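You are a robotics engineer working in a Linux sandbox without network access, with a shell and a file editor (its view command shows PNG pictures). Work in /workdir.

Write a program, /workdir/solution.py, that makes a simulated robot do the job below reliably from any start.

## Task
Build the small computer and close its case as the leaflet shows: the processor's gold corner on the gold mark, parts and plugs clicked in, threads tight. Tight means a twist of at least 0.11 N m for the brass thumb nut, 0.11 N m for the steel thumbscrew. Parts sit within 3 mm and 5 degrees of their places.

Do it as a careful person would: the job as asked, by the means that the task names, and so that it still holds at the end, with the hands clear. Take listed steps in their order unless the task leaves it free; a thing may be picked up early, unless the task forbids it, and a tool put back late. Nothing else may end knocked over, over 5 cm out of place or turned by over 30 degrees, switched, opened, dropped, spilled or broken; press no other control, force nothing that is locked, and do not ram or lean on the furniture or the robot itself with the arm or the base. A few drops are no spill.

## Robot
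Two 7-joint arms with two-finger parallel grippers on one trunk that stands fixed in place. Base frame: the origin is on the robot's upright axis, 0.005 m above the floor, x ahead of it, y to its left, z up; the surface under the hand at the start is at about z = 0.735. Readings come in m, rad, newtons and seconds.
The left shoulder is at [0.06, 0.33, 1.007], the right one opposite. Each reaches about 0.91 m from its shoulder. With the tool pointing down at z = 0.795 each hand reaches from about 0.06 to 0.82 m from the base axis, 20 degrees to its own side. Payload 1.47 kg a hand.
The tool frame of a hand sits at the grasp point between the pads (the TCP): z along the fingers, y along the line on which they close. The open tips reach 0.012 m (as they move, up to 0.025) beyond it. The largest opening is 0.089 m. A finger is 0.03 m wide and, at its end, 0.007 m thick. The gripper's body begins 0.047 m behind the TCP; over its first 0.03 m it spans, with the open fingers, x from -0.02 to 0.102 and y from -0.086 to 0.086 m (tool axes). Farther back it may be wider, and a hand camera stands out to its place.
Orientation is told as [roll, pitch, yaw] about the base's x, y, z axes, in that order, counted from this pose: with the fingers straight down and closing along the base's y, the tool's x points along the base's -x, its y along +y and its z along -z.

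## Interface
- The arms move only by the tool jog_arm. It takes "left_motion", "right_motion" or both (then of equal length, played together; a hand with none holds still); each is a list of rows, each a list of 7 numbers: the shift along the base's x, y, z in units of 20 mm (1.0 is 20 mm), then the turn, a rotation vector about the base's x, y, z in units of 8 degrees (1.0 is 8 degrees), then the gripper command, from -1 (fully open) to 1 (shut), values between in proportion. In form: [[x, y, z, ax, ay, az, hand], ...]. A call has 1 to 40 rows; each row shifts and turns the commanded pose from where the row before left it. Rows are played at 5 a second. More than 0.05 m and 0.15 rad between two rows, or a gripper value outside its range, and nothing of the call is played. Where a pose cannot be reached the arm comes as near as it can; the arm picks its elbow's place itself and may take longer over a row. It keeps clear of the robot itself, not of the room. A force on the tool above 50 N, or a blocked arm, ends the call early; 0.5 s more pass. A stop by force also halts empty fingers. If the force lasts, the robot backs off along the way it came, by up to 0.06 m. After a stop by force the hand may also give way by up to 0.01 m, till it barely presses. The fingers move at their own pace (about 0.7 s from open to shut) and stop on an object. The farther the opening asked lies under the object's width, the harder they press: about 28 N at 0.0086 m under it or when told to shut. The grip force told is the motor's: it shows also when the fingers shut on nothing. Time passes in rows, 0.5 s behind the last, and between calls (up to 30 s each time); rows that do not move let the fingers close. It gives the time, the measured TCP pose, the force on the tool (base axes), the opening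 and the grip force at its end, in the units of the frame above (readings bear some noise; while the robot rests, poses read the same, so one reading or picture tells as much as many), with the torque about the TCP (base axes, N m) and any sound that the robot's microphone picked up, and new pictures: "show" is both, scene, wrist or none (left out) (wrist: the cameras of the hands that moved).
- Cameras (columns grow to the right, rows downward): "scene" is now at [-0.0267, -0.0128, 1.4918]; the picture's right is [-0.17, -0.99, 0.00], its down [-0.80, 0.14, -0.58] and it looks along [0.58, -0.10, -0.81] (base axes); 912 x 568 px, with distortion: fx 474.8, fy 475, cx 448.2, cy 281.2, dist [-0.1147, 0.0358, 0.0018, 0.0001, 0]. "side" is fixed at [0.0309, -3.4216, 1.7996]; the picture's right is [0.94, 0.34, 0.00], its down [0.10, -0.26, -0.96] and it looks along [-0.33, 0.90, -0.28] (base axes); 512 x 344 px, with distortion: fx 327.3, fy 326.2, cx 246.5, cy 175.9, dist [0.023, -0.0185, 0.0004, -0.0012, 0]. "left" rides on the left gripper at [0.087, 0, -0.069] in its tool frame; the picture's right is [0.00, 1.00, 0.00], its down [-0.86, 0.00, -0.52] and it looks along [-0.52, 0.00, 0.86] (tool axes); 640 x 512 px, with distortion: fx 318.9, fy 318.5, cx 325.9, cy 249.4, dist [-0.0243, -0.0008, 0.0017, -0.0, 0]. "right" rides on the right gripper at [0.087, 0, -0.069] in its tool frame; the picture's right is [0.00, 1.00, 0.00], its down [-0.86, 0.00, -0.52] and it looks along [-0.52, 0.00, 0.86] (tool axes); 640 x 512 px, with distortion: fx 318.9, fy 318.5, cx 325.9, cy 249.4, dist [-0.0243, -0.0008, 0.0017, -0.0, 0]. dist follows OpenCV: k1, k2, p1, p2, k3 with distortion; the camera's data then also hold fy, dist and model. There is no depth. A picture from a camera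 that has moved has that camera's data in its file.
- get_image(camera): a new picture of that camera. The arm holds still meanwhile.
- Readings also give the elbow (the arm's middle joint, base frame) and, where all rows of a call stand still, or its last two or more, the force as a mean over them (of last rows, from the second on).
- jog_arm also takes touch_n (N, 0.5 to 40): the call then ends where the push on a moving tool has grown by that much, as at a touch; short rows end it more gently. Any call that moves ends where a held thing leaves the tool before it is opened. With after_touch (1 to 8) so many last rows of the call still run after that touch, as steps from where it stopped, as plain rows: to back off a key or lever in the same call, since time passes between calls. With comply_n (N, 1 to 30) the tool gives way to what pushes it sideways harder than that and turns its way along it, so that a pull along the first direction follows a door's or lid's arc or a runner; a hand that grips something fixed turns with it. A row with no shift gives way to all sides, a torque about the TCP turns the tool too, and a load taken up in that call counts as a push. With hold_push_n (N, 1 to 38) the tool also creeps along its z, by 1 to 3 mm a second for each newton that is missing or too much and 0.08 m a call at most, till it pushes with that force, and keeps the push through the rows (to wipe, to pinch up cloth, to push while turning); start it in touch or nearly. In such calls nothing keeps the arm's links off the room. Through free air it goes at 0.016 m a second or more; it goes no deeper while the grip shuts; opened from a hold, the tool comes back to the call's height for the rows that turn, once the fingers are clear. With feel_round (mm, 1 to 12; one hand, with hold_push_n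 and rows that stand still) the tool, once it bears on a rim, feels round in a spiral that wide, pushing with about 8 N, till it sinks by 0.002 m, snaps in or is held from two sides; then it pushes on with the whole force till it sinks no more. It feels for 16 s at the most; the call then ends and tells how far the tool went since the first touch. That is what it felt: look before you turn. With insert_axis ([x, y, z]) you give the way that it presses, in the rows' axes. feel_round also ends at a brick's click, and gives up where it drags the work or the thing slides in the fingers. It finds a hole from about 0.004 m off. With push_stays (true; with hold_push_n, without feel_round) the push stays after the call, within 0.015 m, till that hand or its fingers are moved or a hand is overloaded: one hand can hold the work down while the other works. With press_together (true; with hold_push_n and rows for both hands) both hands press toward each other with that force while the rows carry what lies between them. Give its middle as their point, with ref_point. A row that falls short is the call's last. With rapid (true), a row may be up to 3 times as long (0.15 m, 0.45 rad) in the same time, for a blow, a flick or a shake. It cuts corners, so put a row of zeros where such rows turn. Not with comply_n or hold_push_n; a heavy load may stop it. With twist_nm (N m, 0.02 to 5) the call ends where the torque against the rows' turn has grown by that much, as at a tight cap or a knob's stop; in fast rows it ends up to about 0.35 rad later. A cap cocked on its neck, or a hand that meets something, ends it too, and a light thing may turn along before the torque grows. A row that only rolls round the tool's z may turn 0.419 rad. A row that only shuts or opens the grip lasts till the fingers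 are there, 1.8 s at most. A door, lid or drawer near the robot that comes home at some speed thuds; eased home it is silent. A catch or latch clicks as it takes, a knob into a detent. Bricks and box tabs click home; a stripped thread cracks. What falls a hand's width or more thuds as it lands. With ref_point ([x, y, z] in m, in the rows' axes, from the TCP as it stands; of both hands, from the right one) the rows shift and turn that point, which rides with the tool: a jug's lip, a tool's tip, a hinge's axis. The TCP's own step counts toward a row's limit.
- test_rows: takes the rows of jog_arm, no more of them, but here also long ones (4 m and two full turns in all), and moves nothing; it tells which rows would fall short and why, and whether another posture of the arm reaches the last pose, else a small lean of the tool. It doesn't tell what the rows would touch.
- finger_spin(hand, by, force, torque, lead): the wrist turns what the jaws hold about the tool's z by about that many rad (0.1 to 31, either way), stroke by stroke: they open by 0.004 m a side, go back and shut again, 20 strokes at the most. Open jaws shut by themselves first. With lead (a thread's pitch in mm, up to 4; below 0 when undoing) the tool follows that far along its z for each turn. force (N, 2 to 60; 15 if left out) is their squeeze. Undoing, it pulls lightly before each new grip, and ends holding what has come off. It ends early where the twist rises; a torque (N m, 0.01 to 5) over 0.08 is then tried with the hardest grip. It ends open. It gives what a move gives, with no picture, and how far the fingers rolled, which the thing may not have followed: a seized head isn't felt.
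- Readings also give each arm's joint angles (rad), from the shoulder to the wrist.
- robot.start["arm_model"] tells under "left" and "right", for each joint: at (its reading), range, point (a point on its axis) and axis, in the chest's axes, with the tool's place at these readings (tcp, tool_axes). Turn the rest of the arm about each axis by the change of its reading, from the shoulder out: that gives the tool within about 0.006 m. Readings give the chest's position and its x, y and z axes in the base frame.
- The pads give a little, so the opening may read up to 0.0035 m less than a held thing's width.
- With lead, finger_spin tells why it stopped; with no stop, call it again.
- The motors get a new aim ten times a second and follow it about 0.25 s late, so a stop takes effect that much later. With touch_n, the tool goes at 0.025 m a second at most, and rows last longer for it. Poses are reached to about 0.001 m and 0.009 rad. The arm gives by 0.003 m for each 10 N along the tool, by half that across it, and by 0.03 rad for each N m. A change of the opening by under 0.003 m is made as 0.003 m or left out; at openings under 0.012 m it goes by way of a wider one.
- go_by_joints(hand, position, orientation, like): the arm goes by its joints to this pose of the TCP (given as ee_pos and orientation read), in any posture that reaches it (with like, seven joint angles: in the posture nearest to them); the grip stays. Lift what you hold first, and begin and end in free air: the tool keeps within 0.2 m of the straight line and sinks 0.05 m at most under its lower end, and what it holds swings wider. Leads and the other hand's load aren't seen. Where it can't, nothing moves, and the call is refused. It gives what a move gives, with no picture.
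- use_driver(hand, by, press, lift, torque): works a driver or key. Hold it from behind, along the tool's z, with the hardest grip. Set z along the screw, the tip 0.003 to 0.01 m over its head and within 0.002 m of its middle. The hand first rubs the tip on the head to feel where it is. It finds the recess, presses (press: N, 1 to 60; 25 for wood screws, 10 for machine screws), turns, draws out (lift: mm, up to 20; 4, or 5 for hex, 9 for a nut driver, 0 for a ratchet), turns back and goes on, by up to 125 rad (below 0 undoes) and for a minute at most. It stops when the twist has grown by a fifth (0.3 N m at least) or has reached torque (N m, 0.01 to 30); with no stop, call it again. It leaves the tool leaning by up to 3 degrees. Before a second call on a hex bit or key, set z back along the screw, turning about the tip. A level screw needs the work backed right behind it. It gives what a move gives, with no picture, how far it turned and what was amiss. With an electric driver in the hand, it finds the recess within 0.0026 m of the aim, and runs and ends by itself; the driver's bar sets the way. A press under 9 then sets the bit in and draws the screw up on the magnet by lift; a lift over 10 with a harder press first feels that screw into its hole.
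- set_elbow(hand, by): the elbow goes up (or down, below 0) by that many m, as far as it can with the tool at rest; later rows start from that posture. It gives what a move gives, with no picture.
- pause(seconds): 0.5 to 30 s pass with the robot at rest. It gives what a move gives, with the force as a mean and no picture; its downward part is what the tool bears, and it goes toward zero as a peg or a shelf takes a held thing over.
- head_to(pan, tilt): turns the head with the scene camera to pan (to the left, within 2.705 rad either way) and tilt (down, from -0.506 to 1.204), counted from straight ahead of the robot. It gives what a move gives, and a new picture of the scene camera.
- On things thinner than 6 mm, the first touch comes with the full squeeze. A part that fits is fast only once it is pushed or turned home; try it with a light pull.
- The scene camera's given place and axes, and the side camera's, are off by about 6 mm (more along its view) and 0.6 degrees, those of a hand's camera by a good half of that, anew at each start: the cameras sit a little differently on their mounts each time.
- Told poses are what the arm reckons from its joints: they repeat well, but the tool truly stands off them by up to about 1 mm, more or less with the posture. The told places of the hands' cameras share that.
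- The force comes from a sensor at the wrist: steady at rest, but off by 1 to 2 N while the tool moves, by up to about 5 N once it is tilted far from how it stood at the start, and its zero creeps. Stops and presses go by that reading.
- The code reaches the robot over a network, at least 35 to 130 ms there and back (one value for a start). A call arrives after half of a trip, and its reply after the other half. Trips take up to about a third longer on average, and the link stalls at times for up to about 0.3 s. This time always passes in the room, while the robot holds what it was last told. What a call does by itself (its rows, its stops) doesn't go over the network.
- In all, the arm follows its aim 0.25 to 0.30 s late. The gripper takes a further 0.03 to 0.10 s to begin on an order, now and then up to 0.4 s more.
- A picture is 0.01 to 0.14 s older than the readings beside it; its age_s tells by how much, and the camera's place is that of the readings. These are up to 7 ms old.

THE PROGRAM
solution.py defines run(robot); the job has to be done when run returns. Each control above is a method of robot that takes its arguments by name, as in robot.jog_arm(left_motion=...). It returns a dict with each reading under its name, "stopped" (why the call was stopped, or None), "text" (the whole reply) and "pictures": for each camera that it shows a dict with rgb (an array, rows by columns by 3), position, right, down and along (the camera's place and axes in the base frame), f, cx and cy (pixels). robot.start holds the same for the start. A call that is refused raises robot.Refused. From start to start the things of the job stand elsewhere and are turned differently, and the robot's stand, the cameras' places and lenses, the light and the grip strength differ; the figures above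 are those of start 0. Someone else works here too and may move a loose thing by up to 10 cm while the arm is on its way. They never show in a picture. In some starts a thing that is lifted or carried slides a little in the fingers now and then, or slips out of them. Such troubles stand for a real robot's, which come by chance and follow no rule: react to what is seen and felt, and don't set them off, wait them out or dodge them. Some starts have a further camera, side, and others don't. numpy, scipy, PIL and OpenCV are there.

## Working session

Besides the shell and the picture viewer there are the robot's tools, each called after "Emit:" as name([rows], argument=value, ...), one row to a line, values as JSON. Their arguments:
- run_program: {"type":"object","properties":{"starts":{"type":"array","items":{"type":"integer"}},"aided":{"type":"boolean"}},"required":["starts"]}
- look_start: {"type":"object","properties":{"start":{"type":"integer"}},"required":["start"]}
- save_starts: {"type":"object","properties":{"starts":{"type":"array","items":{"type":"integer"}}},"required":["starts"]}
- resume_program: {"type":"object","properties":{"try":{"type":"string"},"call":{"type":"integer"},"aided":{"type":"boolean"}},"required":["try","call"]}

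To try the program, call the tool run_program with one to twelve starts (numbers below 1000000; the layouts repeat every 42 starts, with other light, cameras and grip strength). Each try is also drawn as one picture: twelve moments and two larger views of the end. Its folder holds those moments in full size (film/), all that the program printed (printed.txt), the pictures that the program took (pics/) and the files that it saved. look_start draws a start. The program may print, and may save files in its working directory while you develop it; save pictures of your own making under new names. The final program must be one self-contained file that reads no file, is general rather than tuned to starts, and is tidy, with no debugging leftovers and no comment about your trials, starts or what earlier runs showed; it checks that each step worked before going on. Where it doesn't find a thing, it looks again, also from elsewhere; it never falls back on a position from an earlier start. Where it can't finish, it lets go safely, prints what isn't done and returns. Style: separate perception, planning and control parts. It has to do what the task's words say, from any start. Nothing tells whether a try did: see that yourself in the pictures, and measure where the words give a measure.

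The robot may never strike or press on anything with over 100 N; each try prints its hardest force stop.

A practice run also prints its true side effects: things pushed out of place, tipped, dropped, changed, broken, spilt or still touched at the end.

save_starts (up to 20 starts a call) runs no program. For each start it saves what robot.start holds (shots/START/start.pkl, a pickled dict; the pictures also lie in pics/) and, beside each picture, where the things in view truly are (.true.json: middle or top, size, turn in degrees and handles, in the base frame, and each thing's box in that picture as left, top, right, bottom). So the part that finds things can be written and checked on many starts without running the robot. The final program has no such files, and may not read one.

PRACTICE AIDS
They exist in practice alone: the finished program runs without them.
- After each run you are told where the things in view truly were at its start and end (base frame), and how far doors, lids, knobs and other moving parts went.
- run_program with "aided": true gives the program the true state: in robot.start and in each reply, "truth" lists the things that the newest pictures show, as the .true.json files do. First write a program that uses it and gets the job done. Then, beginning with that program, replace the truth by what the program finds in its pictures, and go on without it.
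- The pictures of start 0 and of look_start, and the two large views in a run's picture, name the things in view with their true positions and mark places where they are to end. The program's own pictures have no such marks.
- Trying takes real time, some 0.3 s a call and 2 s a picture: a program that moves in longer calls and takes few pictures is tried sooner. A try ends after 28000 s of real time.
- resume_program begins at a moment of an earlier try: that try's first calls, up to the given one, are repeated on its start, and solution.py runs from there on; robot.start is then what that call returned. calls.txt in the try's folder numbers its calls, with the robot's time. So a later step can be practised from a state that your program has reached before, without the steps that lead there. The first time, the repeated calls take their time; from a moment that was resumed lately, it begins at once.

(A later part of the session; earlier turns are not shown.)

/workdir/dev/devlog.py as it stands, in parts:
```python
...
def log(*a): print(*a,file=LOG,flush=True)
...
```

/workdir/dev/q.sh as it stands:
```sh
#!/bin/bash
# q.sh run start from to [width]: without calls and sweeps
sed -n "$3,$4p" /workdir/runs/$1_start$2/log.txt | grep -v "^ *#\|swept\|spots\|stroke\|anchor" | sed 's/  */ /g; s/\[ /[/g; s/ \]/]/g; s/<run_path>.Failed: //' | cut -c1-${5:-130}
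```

```bash
cd /workdir && dev/q.sh 027 88 1171 1600 140 | grep -v "^search\|orient\|trace\|anchor" | cut -c1-125 | head -130
```

```text
PART power plug cpu 158
 pick right 6 cost 8.16 width 29.3 open 42.0 [661.2 -108. 818.2 -180. 0. -166.6]
 follow power plug near 0.57 far 0.57 c 0.89 n 231 moved [1.12 1.29 -0.1 -0. 0.01 0.16]
 follow power plug near 0.62 far 0.65 c 0.92 n 367 moved [0.06 0.51 -0.13 1.81 2.46 -0.1]
 hand over 5 cost 5.57 + 2.26 [618. -89.2 833.2 143.2 1.9 -168.1] [570.8 -66.5 830.2 123. -12.3 31.6]
 follow power plug near 0.50 far 0.56 c 0.87 n 334 moved [2.37 1.17 -2.48 0.6 8.51 1.23]
 follow power plug near 0.14 far 0.15 c 0.56 n 108 moved [-2.51 2.04 -0.05 0.04 0.22 -0.25]
FAILED the fingers met something
PART power plug cpu 160
 follow power plug near 0.54 far 0.55 c 0.91 n 329 moved [-0.31 -0.11 0.12 0.19 -1.45 -0.19]
 hand over 5 cost 6.60 + 3.27 [618.5 -88.8 831.3 142. 8.2 -171.4] [570.8 -66.5 830.2 123. -12.3 31.6]
 follow power plug near 0.51 far 0.51 c 0.85 n 329 moved [0.36 -0.42 -0.2 0.11 0.61 0.06]
 follow power plug near 0.27 far 0.24 c 0.37 n 102 moved [0.78 1.5 -0.02 0.08 -0.09 0.23]
 seat cost 2.39 open 16.8 [564.6 -32.6 801.7 180. -21.7 13.4]
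 watch 
 follow power plug near 0.38 far 0.47 c 0.35 n 222 moved [2.23 0.01 3.14 -0.06 2.05 0.08]
 over seat [3.77 -0.01 14.98 0.02 -2.08 -0.14]
 follow power plug near 0.43 far 0.40 c 0.36 n 231 moved [-0.06 0.12 1.68 -0.04 3.55 0.61]
 over seat [2.24 -1.23 15.5 0.32 -3.61 -1.]
 follow power plug near 0.47 far 0.49 c 0.49 n 218 moved [1.82 -0.11 1.79 -0.08 -1.1 0.33]
 over seat [1.96 -0.4 15.26 0.19 1.23 -0.43]
 down? [-0.09 -0.53 4.18 0.2 0.03 -0.15]
 pressed 7 [-0.1 0.1 7.] [-0.06 -0.21 -0.06] sank 0.1 over floor 6.1 False
 pressed 12 [2.2 -0.4 11.3] [-0.09 -0.22 -0.05] sank 0.0 over floor 6.1 False
 pressed 17 [0.1 -0.1 17.2] [-0.05 -0.08 -0.05] sank 0.0 over floor 6.1 False
 pressed 22 [0.8 -0.5 20.9] [-0.12 -0.06 -0.06] sank 0.1 over floor 6.0 False
 wiggled 0.6 [-1.03 -0.18 4.39 -0.29 0.02 -0.18] [-0.06 -0.22 -0.11]
 pressed 7 [0.2 -0.1 6.6] [-0.08 -0.19 -0.05] sank -0.0 over floor 6.5 False
 pressed 12 [-0.3 0.9 12.1] [-0.04 -0.2 -0.22] sank 0.1 over floor 6.4 False
 pressed 17 [-0.1 -0.6 17.2] [-0.05 -0.09 -0.13] sank -0.1 over floor 6.5 False
 pressed 22 [0.4 -0.2 20.9] [-0.06 -0.06 -0.05] sank 0.1 over floor 6.4 False
 wiggled 1.2 [-0.41 -0.06 4.08 -0.18 0.02 -0.26] [-0.06 -0.26 -0.13]
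 pressed 7 [0.5 -0.6 5.6] [-0.11 -0.31 -0.09] sank -0.0 over floor 6.2 False
 pressed 12 [1.2 0.7 12.] [-0.05 -0.17 -0.23] sank 0.1 over floor 6.1 False
 pressed 17 [-0.5 0.6 16.3] [-0.06 -0.19 -0.18] sank -0.0 over floor 6.1 False
 pressed 22 [0.4 -1.1 21.8] [-0.13 -0.16 -0.06] sank 0.2 over floor 5.9 False
 FELT power plug [-1.04 -0.17 3.89 -0.67 0.01 -0.59]
 pressed 7 [-0.5 0.3 6.9] [-0.13 -0.21 -0.06] sank -0.0 over floor 6.0 False
 pressed 12 [2. -0.5 11.2] [-0.15 -0.21 -0.16] sank -0.0 over floor 6.0 False
 pressed 17 [-0.4 -0.1 17.4] [-0.12 -0.08 -0.14] sank 0.0 over floor 6.0 False
 pressed 22 [0.6 0.4 22.3] [-0.08 -0.08 -0.07] sank 0.1 over floor 5.9 False
 pressed 27 [2. -0.4 25.] [-0.08 -0.16 -0.17] sank 0.4 over floor 5.5 False
 pressed 32 [3.4 -1.4 28.8] [-0.12 -0.19 -0.09] sank 1.7 over floor 3.8 False
 pressed 32 [0.6 -0.4 31.] [-0.07 -0.24 -0.1] sank 0.3 over floor 3.5 False
 pressed 37 [1.7 -0.4 35.9] [0. -0.31 -0.1] sank 0.2 over floor 3.3 False
 pressed 42 [-1.5 0.3 42.1] [0.05 -0.45 -0.18] sank -0.0 over floor 3.3 False
 follow power plug near 0.34 far 0.38 c 0.42 n 195 moved [-1.25 -0.17 0.85 -0.02 3.08 -0.09]
FAILED the power plug did not click in
PART power plug cpu 164
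 seat cost 2.40 open 16.8 [560.9 -33.7 806.2 178.9 -14.5 13.8]
 watch 
 follow power plug near 0.39 far 0.43 c 0.50 n 225 moved [-1.91 -0.31 2.02 -0.46 -1.13 0.02]
 over seat [-3.37 0.28 12.59 -0.41 1.31 -0.48]
 follow power plug near 0.41 far 0.46 c 0.49 n 241 moved [-1.8 0.09 0.53 -0.18 1.34 -0.04]
 over seat [-2.93 -0.53 14.36 -0.6 -0.76 -0.09]
 down? [-1.37 -0.63 0.63 -0.44 -0.12 -0.33]
 pressed 7 [-0.8 0.8 6.5] [0.01 -0.38 -0.02] sank 0.3 over floor 2.3 False
 pressed 12 [1.1 -0.7 10.4] [-0.05 -0.62 -0.08] sank -0.0 over floor 2.3 False
 pressed 17 [-1.4 1.2 17.6] [0.11 -0.72 -0.02] sank 0.3 over floor 2.0 False
 pressed 22 [0.4 -0.8 19.2] [0.06 -0.87 -0.08] sank 1.4 over floor 0.6 False
 pressed 22 [1.6 -0.5 21.5] [0.04 -0.71 -0.08] sank 0.2 over floor 0.4 False
 wiggled 0.6 [-0.37 -0.25 -1.11 -0.11 0.05 0.04] [-0.06 -0.34 -0.03]
 pressed 7 [-1. 0.8 6.7] [-0.01 -0.39 -0.02] sank 0.2 over floor 0.8 False
 pressed 12 [-0.8 -0.4 11.4] [-0.06 -0.63 -0.06] sank 0.0 over floor 0.8 False
 pressed 17 [-1.2 0.6 18.] [0.07 -0.74 -0.04] sank 0.3 over floor 0.5 False
 pressed 22 [-0.7 0.1 21.2] [-0.01 -0.79 -0.02] sank 0.2 over floor 0.3 False
 wiggled 1.2 [-0.12 -0.37 -1.43 0.06 0.17 0.2] [-0.09 -0.37 -0.03]
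 pressed 7 [-2. 0.7 7.4] [-0.04 -0.4 -0.04] sank 0.4 over floor 0.4 False
 pressed 12 [-0.5 0.1 11.6] [-0.02 -0.64 -0.09] sank -0.0 over floor 0.4 False
 pressed 17 [-0.6 -0.5 17.3] [0.03 -0.7 -0.1] sank 0.2 over floor 0.2 False
 pressed 22 [3.7 -0.3 18.7] [-0.09 -0.54 -0.03] sank 0.4 over floor -0.2 False
 FELT power plug [0.5 -0.57 -1.87 0.22 -0.18 -0.04]
 pressed 7 [1.6 0. 6.7] [-0.09 -0.34 -0.04] sank 0.2 over floor 5.8 False
 pressed 12 [-3.6 0.7 13.5] [0.02 -0.52 -0.02] sank 0.0 over floor 5.8 False
 pressed 17 [5.6 -1.3 14.4] [-0.15 -0.28 -0.02] sank -0.0 over floor 5.8 False
 pressed 22 [-1.1 0.4 21.2] [-0.09 -0.61 -0.09] sank 0.1 over floor 5.7 False
 pressed 27 [0.2 -0.2 27.8] [-0.08 -0.19 -0.1] sank 0.1 over floor 5.6 False
 pressed 32 [-0.1 -0.8 31.] [-0.11 -0.46 0.07] sank 0.1 over floor 5.5 False
 pressed 37 [-0.5 1. 38.1] [-0.05 -0.47 -0.16] sank 0.1 over floor 5.4 False
 pressed 42 [0.4 0. 41.7] [-0.01 -0.49 -0.15] sank 0.3 over floor 5.1 False
 follow power plug near 0.48 far 0.47 c 0.42 n 205 moved [1.19 0.3 -0.35 -0.04 -0.92 0.68]
FAILED the power plug did not click in
PART power plug cpu 167
 seat cost 2.39 open 16.8 [562.2 -34.1 802.5 179.4 -16.1 14.6]
 watch 
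 follow power plug near 0.45 far 0.47 c 0.50 n 232 moved [2.36 0.51 1.89 0.05 -0.73 -1.09]
 over seat [2.24 -0.92 15.17 -0. 1.02 0.98]
 down? [0.42 -0.76 3.89 0.01 0.22 -0.17]
 pressed 7 [1.3 0.1 5.5] [-0.18 -0.32 -0.04] sank -0.1 over floor 6.1 False
 pressed 12 [-1.2 0.4 12.7] [-0.16 -0.18 -0.05] sank 0.0 over floor 6.1 False
 pressed 17 [1.2 0.1 17.3] [-0.24 -0.14 -0.05] sank 0.1 over floor 6.0 False
 pressed 22 [1.9 -1.8 20.8] [-0.19 -0.12 -0.03] sank -0.0 over floor 6.0 False
 wiggled 0.6 [-0.16 -0.14 3.92 0.01 -0.24 0.17] [-0.04 -0.17 -0.04]
 pressed 7 [-0.3 -0.1 6.4] [-0.09 -0.2 -0.04] sank -0.0 over floor 5.9 False
 pressed 12 [1. 0.4 11.1] [-0.06 -0.21 -0.13] sank -0.0 over floor 5.9 False
 pressed 17 [1.2 -0.5 16.1] [-0.21 -0.19 -0.04] sank 0.0 over floor 5.9 False
 pressed 22 [0.2 0.7 22.1] [-0.12 -0.09 -0.07] sank 0.0 over floor 5.9 False
 wiggled 1.2 [-0.55 -0.23 4.07 0.17 -0.07 0.34] [-0.12 -0.25 -0.06]
 pressed 7 [1.1 -0.1 5.7] [-0.16 -0.3 -0.06] sank -0.0 over floor 6.1 False
 pressed 12 [0.6 -0.3 12.5] [-0.09 -0.15 -0.11] sank 0.1 over floor 6.0 False
 pressed 17 [1.4 -0.8 16.] [-0.21 -0.15 -0.03] sank 0.0 over floor 6.0 False
 pressed 22 [0.1 0.6 21.8] [-0.16 -0.08 -0.06] sank 0.0 over floor 6.0 False
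 FELT power plug [-0.77 -0.22 4.02 0.28 -0.24 0.54]
 pressed 7 [1.1 0. 5.9] [-0.12 -0.24 -0.11] sank -0.0 over floor 6.0 False
 pressed 12 [0.9 -0.6 12.6] [-0.1 -0.15 -0.04] sank 0.0 over floor 6.0 False
 pressed 17 [0.8 -0.8 16.5] [-0.1 -0.12 -0.05] sank -0.0 over floor 6.0 False
 pressed 22 [0.9 0.2 20.4] [-0.13 -0.06 -0.15] sank -0.0 over floor 6.0 False
 pressed 27 [0.7 -0.8 26.3] [-0.18 -0.1 -0.06] sank 0.4 over floor 5.6 False
 pressed 32 [2.1 0. 29.6] [-0.15 -0.18 -0.17] sank 0.9 over floor 4.7 False
 pressed 37 [-0.2 0.5 37.3] [-0.05 -0.3 -0.17] sank 0.2 over floor 4.5 False
 pressed 42 [-0.3 0.1 40.7] [0.01 -0.49 -0.21] sank 0.1 over floor 4.4 False
 follow power plug near 0.41 far 0.45 c 0.43 n 191 moved [0.15 0.47 1.61 0.16 -2.16 -0.49]
FAILED the power plug did not click in
PART power plug cpu 169
 seat cost 2.39 open 16.8 [556.8 -34.8 803.7 179.9 -20. 13.7]
 watch 
 follow power plug near 0.31 far 0.38 c 0.35 n 236 moved [1.32 -0.14 1.07 0.06 0.6 -0.22]
 over seat [0.5 0.78 13.21 0.35 -0.33 0.45]
 down? [-1.06 -0.38 2.27 0.13 -0.22 0.08]
 pressed 7 [-0.5 0.5 7.3] [-0.11 -0.22 -0.05] sank -0.0 over floor 4.2 False
 pressed 12 [0.5 -0.3 10.9] [-0.15 -0.24 -0.14] sank 0.1 over floor 4.1 False
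 pressed 17 [-0.6 0. 18.1] [-0.03 -0.14 -0.1] sank -0.0 over floor 4.1 False
 pressed 22 [0.9 0.6 21.7] [-0.2 -0.22 -0.05] sank 0.0 over floor 4.1 False
 wiggled 0.6 [0.15 -0.44 1.93 -0.25 0.18 -0.05] [-0.04 -0.2 -0.08]
 pressed 7 [-0.5 0.7 6.7] [-0.05 -0.14 -0.09] sank -0.0 over floor 4.0 False
 pressed 12 [-0.6 -0.2 12.4] [-0.04 -0.16 -0.03] sank 0.0 over floor 4.0 False
 pressed 17 [1.2 -0.4 16.3] [-0.04 -0.2 -0.14] sank 0.0 over floor 4.0 False
 pressed 22 [0.5 0.2 21.8] [-0.03 -0.13 -0.14] sank -0.0 over floor 4.0 False
 wiggled 1.2 [1.16 -0.11 1.85 -0.03 0.13 -0.09] [-0.08 -0.3 -0.14]
 pressed 7 [-0.6 -0.5 7.6] [-0.03 -0.24 -0.07] sank -0.0 over floor 3.9 False
```

```bash
cd /workdir && dev/q.sh 027 88 1400 1620 140 | grep -v "^search\|orient\|trace\|anchor\|pressed \(7\|12\|17\) " | cut -c1-125 | sed -n '1,60p'; ls runs/027_start88 | grep "^f_.*power" | tr '\n' ' '
```

```text
 pressed 22 [0.2 0.7 22.1] [-0.12 -0.09 -0.07] sank 0.0 over floor 5.9 False
 wiggled 1.2 [-0.55 -0.23 4.07 0.17 -0.07 0.34] [-0.12 -0.25 -0.06]
 pressed 22 [0.1 0.6 21.8] [-0.16 -0.08 -0.06] sank 0.0 over floor 6.0 False
 FELT power plug [-0.77 -0.22 4.02 0.28 -0.24 0.54]
 pressed 22 [0.9 0.2 20.4] [-0.13 -0.06 -0.15] sank -0.0 over floor 6.0 False
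 pressed 27 [0.7 -0.8 26.3] [-0.18 -0.1 -0.06] sank 0.4 over floor 5.6 False
 pressed 32 [2.1 0. 29.6] [-0.15 -0.18 -0.17] sank 0.9 over floor 4.7 False
 pressed 37 [-0.2 0.5 37.3] [-0.05 -0.3 -0.17] sank 0.2 over floor 4.5 False
 pressed 42 [-0.3 0.1 40.7] [0.01 -0.49 -0.21] sank 0.1 over floor 4.4 False
 follow power plug near 0.41 far 0.45 c 0.43 n 191 moved [0.15 0.47 1.61 0.16 -2.16 -0.49]
FAILED the power plug did not click in
PART power plug cpu 169
 seat cost 2.39 open 16.8 [556.8 -34.8 803.7 179.9 -20. 13.7]
 watch 
 follow power plug near 0.31 far 0.38 c 0.35 n 236 moved [1.32 -0.14 1.07 0.06 0.6 -0.22]
 over seat [0.5 0.78 13.21 0.35 -0.33 0.45]
 down? [-1.06 -0.38 2.27 0.13 -0.22 0.08]
 pressed 22 [0.9 0.6 21.7] [-0.2 -0.22 -0.05] sank 0.0 over floor 4.1 False
 wiggled 0.6 [0.15 -0.44 1.93 -0.25 0.18 -0.05] [-0.04 -0.2 -0.08]
 pressed 22 [0.5 0.2 21.8] [-0.03 -0.13 -0.14] sank -0.0 over floor 4.0 False
 wiggled 1.2 [1.16 -0.11 1.85 -0.03 0.13 -0.09] [-0.08 -0.3 -0.14]
 pressed 22 [0.1 0.2 23.4] [-0.09 -0.13 -0.03] sank 0.1 over floor 3.8 False
 FELT power plug [1.23 -0.19 1.55 -0.03 0.7 0.03]
 pressed 22 [-1. 0.4 22.] [-0.08 -0.13 -0.09] sank 0.1 over floor 5.9 False
 pressed 27 [0.8 -0.1 26.4] [-0.09 -0.12 -0.02] sank 0.1 over floor 5.8 False
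 pressed 32 [0.6 -0.3 31.5] [-0.03 -0.2 -0.02] sank 0.5 over floor 5.3 False
 pressed 37 [1.8 -0.8 35.4] [-0.05 -0.32 0.] sank 0.1 over floor 5.2 False
 pressed 42 [-1.2 1. 42.] [0.1 -0.5 -0.03] sank 0.9 over floor 4.3 False
 follow power plug near 0.47 far 0.57 c 0.34 n 149 moved [-4.73 0.32 -2.97 0.13 -7.07 -0.07]
FAILED the power plug did not click in
PART power plug cpu 171
 seat cost 2.40 open 16.8 [561.3 -33.4 799.5 179.2 -26.6 13.6]
 watch 
 follow power plug near 0.43 far 0.44 c 0.32 n 196 moved [-0.16 -0.88 0.45 0.78 -2.1 0.13]
 over seat [-1.42 2.03 13.26 0.84 2.29 0.51]
 down? [0.05 0.76 5.75 0.04 0.22 0.03]
 pressed 22 [1.3 -0.1 19.8] [0.08 -0.5 0.03] sank 1.2 over floor 5.0 False
 wiggled 0.6 [-0.01 0.6 3.12 0.05 -0.07 -0.03] [0.11 -0.19 0.05]
 pressed 22 [1.1 -0.1 20.6] [0.11 -0.58 -0.1] sank 0.3 over floor 4.7 False
 wiggled 1.2 [0.07 0.61 2.88 0.14 0.11 -0.03] [0.11 -0.17 0.03]
 pressed 22 [1.1 -0.2 21.1] [0.08 -0.49 0.] sank 0.3 over floor 4.5 False
 FELT power plug [0.06 0.63 2.64 0.15 -0.52 0.03]
 pressed 22 [0. 0.7 22.5] [0.11 -0.46 0.01] sank 0.3 over floor 5.5 False
 pressed 27 [3.3 -1.4 21.2] [0.06 -0.57 0.01] sank 3.0 over floor 2.5 True
 follow power plug near 0.48 far 0.62 c 0.45 n 235 moved [0.53 -2.44 0.18 3.88 1.13 -0.08]
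 RESULT power plug [-0.11 -1.2 0.22 4.03 0.21 -0.08]
PART rear disk cpu 172
 pick left 1 cost 0.17 width 7.0 open 24.9 [399.1 362.2 853.2 180. 0.1 133.7]
 follow disk holder near 0.55 far 0.55 c 0.64 n 865 moved [0.43 -0.06 0. -0. 0. -0.01]
 follow rear disk near 0.75 far 0.75 c 0.92 n 96 moved [0.06 -0.29 0.05 -0.02 0.01 0.]
 seat cost 0.07 open 24.9 [539.2 -116. 860.1 -180. -0.1 -76.8]
 watch 
 follow rear disk near 0.58 far 0.59 c 0.82 n 432 moved [0.65 0.15 -0.74 -0.11 0.01 -0.21]
 over seat [0.18 -0.64 44.78 -0.2 -0.15 0.18]
 down? [0.27 0.1 1.78 -0.2 -0.15 0.18]
 pressed 22 [0.3 -0.3 20.4] [-0.13 -0.3 0.06] sank 0.1 over floor 3.4 False
 FELT rear disk [-0.12 0.51 1.68 -0.03 0.08 0.18]
f_1006_power-plug.pkl f_1009_power-plug.pkl f_1042_power-plug.pkl f_1052_power-plug.pkl f_1084_power-plug.pkl f_1093_power-plug.pkl f_1125_power-plug.pkl f_1133_power-plug.pkl f_1165_power-plug.pkl f_917_power-plug.pkl f_922_power-plug.pkl f_928_power-plug.pkl f_929_power-plug.pkl f_934_power-plug.pkl f_942_power-plug.pkl f_943_power-plug.pkl f_957_power-plug.pkl f_960_power-plug.pkl f_963_power-plug.pkl f_996_power-plug.pkl 
```

```bash
cd /workdir && cat > dev/t_clicks.py <<'E'
import glob,re,sys,collections
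D=collections.defaultdict(list)
for f in sorted(glob.glob('/workdir/runs/0*/log.txt')):
    run=f.split('/')[-2]
    if run[:3] not in sys.argv[1:]: continue
    part=None; top=False
    for l in open(f):
        if l.startswith('PART'): part=l[5:l.index(' cpu')]; top=False
        if 'top at' in l: top=True
        if l.strip().startswith('pressed') and l.strip().endswith('True'):
            D[part].append('%s%s'%(l.split()[1],'t'*top))
for k,v in D.items(): print(k.ljust(20),*v)
E
python3 dev/t_clicks.py 018 025 027
```

```text
clock cell           12 17 12 12 17 17 12 12 17 12 17 12 17 12 17 12 12 12 12 12 17 12 12 12 17 17 22 17 12 12 17
heat sink            22 32 32 17 27 17 22 27 22 27 27 22 32 27 27 32 22 17 22 27 27 32 27 22 27 22 32 27 22 32 22
left memory module   27 27 27 27 27 27 27 27 27 27 32 27 27 27 27 27 27 27 27 27 27 27 27 27 27 27 27 27 27 27 27
right memory module  27 27 27 27 27 27 27 27 27 27 27 27 27 27 27 32 27 27 27 27 27 27 27 27 27 27 27 27 27 27
sound card           32 27 32 32 32 32 32 32 32 32 32 37 32 32 32 32 32 32 32 32 32 32 27 32 32 32 32 32 27 32
network card         32 32 32 32 32 32 32 32 32 32 32 32 32 32 32 32 32 32 32 32 32 32 32 32 32 32 32 32 32 32
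case fan             22 27 32 22 32 22 22 22 22 32 27 27 22 27 27 22 22 22 22 22 22 17 32 22 32 22 27 32 27 22
data plug            22 17 17 17 22 22 17 22 17 17 12 22 22 22 17 17 17 17 27 17 17 22 17 22 17 22 17 22 27 17
power plug           32 27 32 27 32 32 32 32 27 27 37 32 27 32 32 32 37 27 22 32 32 27 27 22 32 37 32 27 27
rear disk            22 22 27 22 22 22 22 22 22 22 22 22 22 22 27 22 22 27 22 22 22 22 22 22 22 22 22 22 22
middle disk          22 22 22 27 22 22 27 22 22 22 27 22 27 22 27 22 22 22 22 22 22 22 22 22 27 27 27 22 22
front disk           27 22 22 22 22 22 22 22 27 22 22 22 27 22 22 22 22 22 27 22 22 22 22 22 27 22 22 22 22
```

```bash
cd /workdir && ls runs/027_start88 | grep "^v_11[5-7]" | tr '\n' ' '; OMP_NUM_THREADS=1 python3 dev/fits.py 027_start88 963 1133 1165 size=420 cols=3 pad=90; sed -n 10,46p src/c1_shapes.py; for s in 88 89 90 91 92 93 94 95 96 97 98 99; do echo $s $(awk '/^PART power/{p=1} /^PART rear disk/{p=0} p&&/pressed (22|27|32|37)/' runs/027_start$s/log.txt | tail -4 | sed 's/\[ */[/g;s/ *\]/]/g' | awk '{print $5,"s"$10,$14" |"}'); done
```

```text
v_1164_left_power-plug.pkl v_1165_right_power-plug.pkl v_1171_left_rear-disk.pkl v_1173_left_rear-disk.pkl v_1175_left_rear-disk.pkl v_1177_left_rear-disk.pkl 
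def case_shape():
    """The open case with its board: x toward the rear wall, y to the left, z up from the bench."""
    frame = (box((-116, 119), (-172, 176), (0, 5), DARK, sharp=False) + box((115, 117), (-168, 172), (5, 122), GREY)
             + box((-113, -111), (-168, 172), (5, 28), GREY) + box((-111, 115), (170, 172), (5, 28), GREY)
             + box((-111, 115), (-168, -166), (5, 28), GREY) + box((-10, 115), (-162.9, -82.1), (5, 45.3), STEEL)
             + well(span(100, 26), span(28, 61), (46, 74), 1.9, BLACK))
    for x, y in SCREW_PLACES:
        frame += box((96, 115), span(y, 16), (111, 122), GREY) + spot(x, y, 122, 4.6)
    for x, y in BAY_PLACES:
        frame += well(span(x, 8.6), span(y, 71.6), (5, 48), 1.7, ZINC)
    for x in (53.3, -21.2):
        frame += box(span(x, 12), (-81.5, -68.5), (5, 25.4), BLACK, sharp=False)
    for y in (146.5, 106.5):
        frame += box((106, 115), span(y, 15), (16, 24), GREY)
    board = box((-102, 110), (-61, 164.8), (14.4, BOARD_TOP), BOARD_GREEN) + box(span(-3, 48), span(54, 48), (16, 21.7), WHITE)
    for k, side in itertools.product(range(4), (-1, 1)):
        lug = box((20.6, 23.8), span(side * 16.5, 7), (21.7, 25.7), WHITE, sharp=False)
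        board += moved(shift_mm(-3, 54) @ turn(Z * k * np.pi / 2), lug)
    for x, y in STUD_PLACES:
        board += rod(x, y, (16, 28), 9, STEEL) + rod(x, y, (28, 40.6), 4, STEEL)
    for x in np.linspace(-28, 26, 7):
        board += rod(x, 94, (16, 23.4), 6.1, STEEL)
    for y in (2, -22):
        board += box(span(-3, 138.4), span(y, 6.5), (16, 22), BLACK)
        board += box(span(-70, 8), span(y, 6.4), (22, 33.3), WHITE) + box(span(64, 8), span(y, 6.4), (22, 33.3), WHITE)
    for y, top in (((50, 68), 42.5), ((28, 44), 33.4), ((6, 22), 44.3), ((-32, -2), 29.3)):
        board += box((86, 115), y, (16, top), STEEL)
    board += (well(span(-60, 32.8), span(130, 32.8), (16, 20.3), 1.9, BLACK) + box(span(-60, 22), span(130, 22), (16, 17), STEEL)
              + well(span(-85.8, 3.8), span(77, 20.8), (16, 23.7), 1.6, BLACK)
              + well(span(22, 50.8), span(-49, 9.8), (16, 23.4), 1.7, WHITE) + well(span(-60, 14.6), span(-50, 5.4), (16, 23), 1.5, RED)
              + well(span(60, 36.4), span(151, 3), (16, 24.3), 2.2, WHITE) + well(span(60, 22.4), span(111, 3), (16, 24.3), 2.2, WHITE))
    return Shape.of(frame, board)


def tray_shape():
    """The tray, from the middle of the processor's stand; its block has holes for nuts and screws."""
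88 20.6] s0.3 False | 21.1] s0.3 False | 22.5] s0.3 False | 21.2] s3.0 True |
89 20.3] s0.8 False | 17.9] s2.7 True |
90 21.2] s0.2 False | 22.5] s0.2 False | 25.6] s0.4 False | 27.1] s3.5 True |
91 21.5] s0.1 False | 21.5] s0.1 False | 27.1] s0.5 False | 26.] s3.7 True |
92 21.3] s1.2 False | 21.1] s0.0 False | 21.4] s0.6 False | 22.1] s2.7 True |
93 20.2] s0.3 False | 20.5] s0.2 False | 22.6] s0.2 False | 22.3] s2.9 True |
94 18.9] s2.1 False | 18.1] s3.2 True |
95 20.6] s1.2 False | 21.8] s0.2 False | 26.4] s0.4 False | 28.1] s2.4 True |
96 20.1] s0.7 False | 26.4] s0.8 False | 30.3] s0.6 False | 31.8] s3.2 True |
97 22.5] s0.3 False | 21.1] s0.1 False | 26.7] s0.4 False | 27.7] s2.8 True |
98 21.3] s-0.0 False | 20.5] s0.4 False | 20.9] s0.3 False | 23.] s3.1 True |
99 21.4] s0.2 False | 21.4] s0.2 False | 21.2] s0.1 False | 22.3] s3.4 True |
```

View /tmp/m.png

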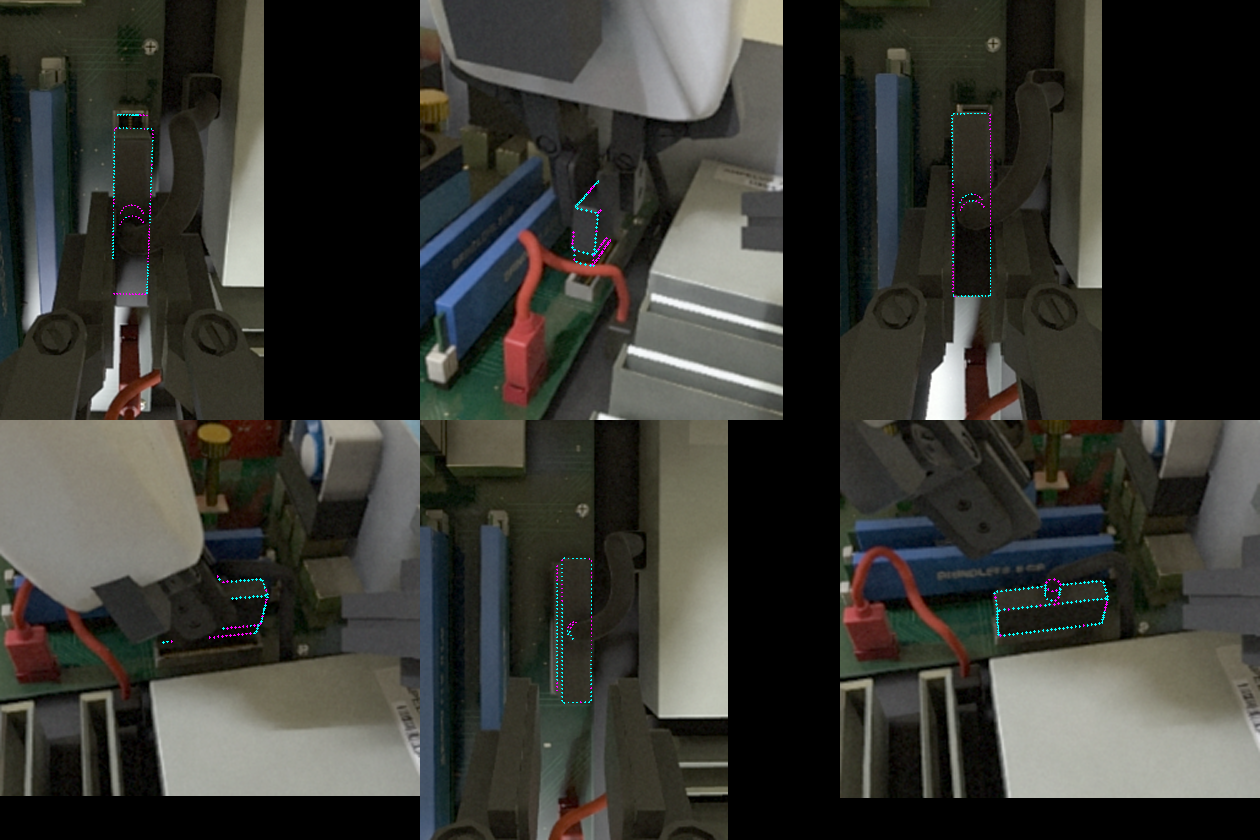

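```bash
cd /workdir && f(){ echo "== $1"; dev/q.sh 027 $1 $2 $3 140 | grep -v "^search\|orient\|trace\|anchor\|pressed \(7\|12\|17\) \|watch $" | cut -c1-125; }; f 97 143 215; f 92 1400 1500; f 92 1940 2010
```

```text
== 97
PART cooler cpu 73
 pick right 4 cost 0.58 width 58.0 open 75.9 [316.2 294.7 793.1 -180. 21.8 -130.4]
 follow cooler near 0.54 far 0.55 c 0.68 n 340 moved [0.6 1.04 0.16 0.03 -0. 0.05]
 seat cost 0.03 open 75.9 [505.1 110.4 820.7 180. 21.8 -167.7]
 follow cooler near 0.41 far 0.39 c 0.65 n 717 moved [0.63 0.01 -1.25 -0.12 -0.06 0.06]
 over seat [-0.81 -0.27 20.33 0.32 0.1 0.14]
 down? [-0.02 0.17 0.22 0.22 0.1 0.1]
 FELT cooler [-0.02 0.17 0.22 0.22 0.1 0.1]
 follow cooler near 0.39 far 0.36 c 0.64 n 668 moved [0.02 0.12 0.26 -0.32 0.45 0.28]
 RESULT cooler [-0.13 0.04 0.26 -0.21 0.51 0.28]
FAILED the cooler is not fast in its seat
PART cooler cpu 76
 at home cooler s0.69 c0.67 p0.75 n689 [0.07 0.57 -0.41 -0.03 0.15 0.32]
 settle cooler 0.68 0.68 [0. -0.01 0. 0. -0. -0.03] [0. -0.01 0.01 -0.03 -0.01 -0.02]
PART rear thumb nut cpu 83
 pick left 8 cost 6.78 width 18.0 open 35.9 [356.3 -115.5 778.2 180. 7.3 -2.1]
 follow rear thumb nut near 0.79 far 0.79 c 0.74 n 161 moved [-0.46 0.12 -0.19 -0. -0.01 0.22]
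 follow rear thumb nut near 0.68 far 0.67 c 0.48 n 213 moved [0.2 0.05 -0.16 -0.01 1.56 -0.01]
 hand over 4 cost 6.38 + 0.89 [412.5 263.3 917.2 104.6 33.6 -0.8] [441.3 222.9 898.8 -104.5 33.2 0.9]
== 92
 follow sound card near 0.57 far 0.62 c 0.43 n 421 moved [0.12 -0.2 0.49 2.86 -3.08 1.7]
 over seat [-12.25 3.45 16.16 3.28 3.06 -0.98]
 follow sound card near 0.65 far 0.64 c 0.45 n 415 moved [0.17 0.14 -0.11 0.26 -0.11 0.01]
 over seat [0.05 0.15 16.88 0.28 -0.03 0.09]
 down? [0.01 0.28 6.19 -0.1 -0.05 0.15]
 pressed 22 [-1. 0.3 21.4] [0.04 0.06 0.] sank 0.5 over floor 2.6 False
 FELT sound card [-2.93 -0.01 1.01 0.21 0.54 -0.04]
 pressed 22 [-2. 1. 22.1] [0.07 0.1 -0.01] sank 0.7 over floor 4.5 False
 pressed 27 [-2.5 0.8 27.7] [0.11 0.26 -0.04] sank 0.7 over floor 3.8 False
 pressed 32 [-2.1 0.3 32.1] [0.09 0.19 -0.02] sank -0.0 over floor 3.8 False
 pressed 37 [-2.4 0.9 4.7] [0.12 0.24 -0.01] sank -1.0 over floor 4.8 False
 pressed 42 [-1.9 0.7 4.6] [0.11 0.23 0.] sank -0.0 over floor 4.8 False
 follow sound card near 0.40 far 0.63 c 0.44 n 421 moved [-8.42 -0.23 -1.82 -0.15 9.78 0.17]
FAILED the sound card did not click in
PART sound card cpu 227
 seat cost 0.11 open 19.5 [722.6 82.8 826.2 177. -5.9 -12.9]
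 follow sound card near 0.64 far 0.64 c 0.47 n 451 moved [-0.16 0.17 0.22 0.12 -0.3 0.12]
 over seat [-10.45 0.19 16.81 0.08 0.44 0.13]
 follow sound card near 0.60 far 0.61 c 0.43 n 371 moved [-0.18 -0.04 0.05 -0.02 0.2 -0.03]
 over seat [-0.54 -0.12 16.69 0.17 -0.26 0.15]
 down? [0.51 0.14 5.99 0.17 -0.26 0.15]
 pressed 22 [0.5 0.4 21.1] [0.17 0.05 0.01] sank 0.5 over floor 2.5 False
 FELT sound card [-1.97 2.33 1.16 0.22 0.31 0.15]
 pressed 22 [0.9 0. 20.8] [0.1 0.02 0.02] sank 0.2 over floor 5.7 False
 pressed 27 [3.9 -1.7 26.4] [0.18 0.39 -0.03] sank 0.4 over floor 5.3 True
 follow sound card near 0.71 far 0.71 c 0.46 n 335 moved [-0.17 0.03 -0.03 0.28 -0.27 0.82]
 RESULT sound card [-0.15 0.21 0.01 0.33 -0.19 0.82]
PART network card cpu 230
 pick left 3 cost 1.79 width 1.6 open 19.5 [796.5 350.1 817.4 180. -14. -9.4]
== 92
PART hood cpu 254
 pick right 2 cost 2.01 width 17.4 open 35.3 [578.1 -429. 893.2 179.9 -21.8 -14.2]
 follow hood near 0.64 far 0.65 c 0.77 n 1255 moved [0.54 -0.14 0.19 0.09 -0.06 -0.03]
 seat cost 0.11 open 35.3 [629.8 -13. 898.4 180. -21.7 75.8]
 follow hood near 0.55 far 0.56 c 0.68 n 2509 moved [-2.74 0.56 4.1 -0.46 1.74 -0.05]
 over seat [2.43 3.5 121.08 1.53 -0.32 -0.18]
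 follow hood near 0.58 far 0.58 c 0.68 n 2432 moved [0.07 -0.04 0.38 -0.04 0.01 0.06]
 over seat [1.53 1.16 125.51 0.22 0.04 -0.19]
 down? [1.53 1.8 6.33 0.22 -0.07 0.05]
 wiggled 0.6 [-1.11 -1.06 6.35 -0.12 0.2 0.15] [-0.44 0.11 -0.2]
 wiggled 1.2 [-0.69 -1.13 6.27 -0.12 0.09 0.11] [-0.25 0.1 0.05]
 wiggled 1.8 [-1.02 -1.2 6.06 -0.12 0.15 0.02] [-0.05 0.25 0.1]
 wiggled 2.6 [-1.02 -1.2 5.96 -0.12 0.15 0.02] [-0.11 0.09 0.08]
FAILED the hood did not go into its seat
PART hood cpu 296
 seat cost 0.12 open 35.3 [629.5 -12. 903.7 -179.5 -19.9 75.9]
 follow hood near 0.55 far 0.56 c 0.69 n 2601 moved [-1.84 -0.2 5.15 -0.08 0.5 0.05]
 over seat [-2.44 0.77 119.91 0.38 0.03 0.11]
 down? [-1.07 -1.08 0.87 -0.13 -0.02 0.09]
 FELT hood [-1.07 -1.08 0.87 -0.13 -0.02 0.09]
 follow hood near 0.73 far 0.73 c 0.76 n 3257 moved [-1.11 -0.11 1.08 -0.09 -0.03 0.09]
 RESULT hood [-0.98 -0.48 1.08 -0.08 -0.05 0.09]
PART left thumbscrew cpu 299
 pick right 17 cost 5.27 width 3.5 open 21.4 [418. -189.2 769.8 180. 0. 68.]
```

```bash
cd /workdir && f(){ echo "== $1"; dev/q.sh 027 $1 $2 $3 140 | grep -v "^search\|orient\|trace\|anchor\|pressed \(7\|12\|17\) \|watch $\|stroke" | cut -c1-125; }; f 94 555 610; f 94 1095 1140; f 94 1660 1720; f 91 1790 1845
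```

```text
== 94
 seat cost 0.04 open 21.1 [455.7 33.8 798.4 -180. -0. -78.]
 over seat [-1.07 -0.2 18.39 -0.73 0.04 0.27]
 down? [0.27 -0.35 10.29 -0.15 0.04 -0.25]
 wiggled 0.6 [-1.08 -0.73 8.3 -0.04 -0.07 0.27] [-0.02 -0.03 0.]
 down? [-1.08 -0.8 8.3 -0.15 -0.07 0.27]
 wiggled 1.2 [-0.94 -0.77 7.8 0.36 0.27 0.15] [-0.09 0.01 -0.01]
 wiggled 1.8 [-0.98 -0.63 7.7 0.07 0.28 0.27] [-0.09 0. -0.01]
 wiggled 2.6 [-1.17 -0.59 7.6 0.07 0.28 0.27] [-0.11 0. 0.]
FAILED the clock cell did not go into its seat
PART clock cell cpu 102
 seat cost 0.04 open 21.1 [456.1 34. 798.4 -180. -0. -78.]
 over seat [1.27 -0.04 15.68 -0.25 -0.06 0.29]
 down? [0.57 -0.01 6.28 -0.25 -0.06 0.29]
 FELT clock cell [0.54 -0.05 -0.02 0.21 0.05 -0.51]
== 94
PART power plug cpu 133
 pick right 6 cost 7.77 width 29.3 open 42.0 [672.3 -146.7 819.6 -180. 0. -168.]
 follow power plug near 0.61 far 0.61 c 0.72 n 229 moved [-0.2 0.53 0.02 -0.01 0.01 -0.62]
 follow power plug near 0.73 far 0.74 c 0.70 n 314 moved [-0.22 0.41 0.47 1.05 2.27 -0.65]
 hand over 0 cost 5.25 + 1.59 [629.4 -126.9 835.3 143.9 1.4 -169.8] [589.1 -101.7 831.7 -125. 0. -168.]
FAILED the left arm has no free way
PART power plug cpu 135
 follow power plug near 0.57 far 0.57 c 0.82 n 315 moved [0.58 0.28 -0.59 0.04 0.69 0.01]
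 hand over 0 cost 6.23 + 3.58 [629.8 -126.8 834.7 143.9 2. -170.2] [589.1 -101.7 831.7 -125. 0. -168.]
 follow power plug near 0.55 far 0.55 c 0.81 n 315 moved [0.02 -0.24 -0.14 -0.14 -0.04 -0.08]
 follow power plug near 0.81 far 0.79 c 0.53 n 139 moved [0.18 -1.25 0.11 -0.92 0.88 2.7]
 seat cost 2.40 open 16.8 [584. -67.5 803.6 -180. -0.1 -168.]
 follow power plug near 0.52 far 0.52 c 0.55 n 296 moved [-0.47 0.23 0.3 0.19 0.13 -0.83]
 over seat [0.57 0.7 17.43 -0.32 -0.14 0.67]
== 94
 follow right thumbscrew near 0.62 far 0.63 c 0.47 n 174 moved [-0.03 0.3 -0.58 0.5 0.18 0.23]
 over seat [-1.15 0.54 16.42 0.52 -0.41 -0.08]
 down? [-0.87 -0.26 4.59 0.26 0.1 -0.09]
 wiggled 0.6 [1.32 0.62 7.43 -0.41 -0.3 0.1] [-0.02 0. 0.01]
 wiggled 1.2 [0.25 0.68 7.8 0. -0.01 0.07] [0.02 0.1 0.03]
 FELT right thumbscrew [0.99 1.33 10.01 0. -0.01 0.07]
FAILED the right thumbscrew did not take its thread
PART right thumbscrew cpu 286
 seat cost 1.36 open 35.9 [669.3 -76.5 902. 179.4 -25.9 12.2]
 follow right thumbscrew near 0.63 far 0.63 c 0.42 n 169 moved [0.26 -0.32 0.24 -0.14 -0.33 -0.05]
 over seat [-1.24 0.24 16.23 -0.26 0.15 -0.2]
 down? [-0.7 -0.38 4.83 -0.26 0.15 -0.2]
 wiggled 0.6 [-0.54 -0.22 4.85 0.2 -0.14 0.26] [-0.05 0.02 -0.03]
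 wiggled 1.2 [-0.58 -0.26 4.75 0.15 -0.08 0.17] [-0.07 0.05 -0.01]
 FELT right thumbscrew [-0.64 -0.25 4.73 0.2 0.15 0.2]
 started [-0.59 -0.74 4.75 0.46 -0.25 -90.99]
 centre by [-2.07 -0.82 3.26 -0.06 -0.05 0.]
== 91
 follow left thumbscrew near 0.62 far 0.63 c 0.46 n 191 moved [0.54 -0.17 -0.22 0.53 0.42 -0.01]
 over seat [4.26 0.16 17.22 -0.69 0.38 0.14]
 follow left thumbscrew near 0.64 far 0.63 c 0.50 n 188 moved [-0.31 0.31 0.2 -0. 0.11 -0.]
 over seat [-0.62 0.42 16.31 0.06 0.39 0.08]
 down? [0.66 -0.35 4.51 0.06 0.27 0.25]
 wiggled 0.6 [0.87 0.01 4.42 -0.06 -0.53 -0.27] [0.03 -0.25 -0.03]
 wiggled 1.2 [0.8 0.22 4.32 0.11 -0.42 -0.26] [0.01 -0.25 -0.04]
 FELT left thumbscrew [0.55 -0.15 6.22 0.11 -0.42 -0.26]
FAILED the left thumbscrew did not take its thread
PART left thumbscrew cpu 414
 seat cost 0.77 open 35.9 [632.3 71.3 900.9 179.5 1.5 7.4]
 follow left thumbscrew near 0.59 far 0.59 c 0.58 n 216 moved [0.24 -0.38 0.23 -0.14 1.1 0.01]
 over seat [-1. -1.21 14.56 0.34 0.98 0.13]
 down? [-0.29 -0.27 5.67 -0.06 0.06 0.11]
 wiggled 0.6 [-0.18 -0.96 3.87 -0.17 -0.05 -0.18] [0.04 -0.25 -0.03]
 wiggled 1.2 [-0.08 -0.98 3.87 -0.17 -0.05 -0.18] [0.05 -0.19 -0.03]
 FELT left thumbscrew [-0.14 -0.88 3.87 -0.06 -0.11 -0.17]
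 started [-0.23 -1. 3.67 0.3 -0.16 -91.96]
 centre by [0.14 0.54 4.37 0.67 2.53 0.01]
```

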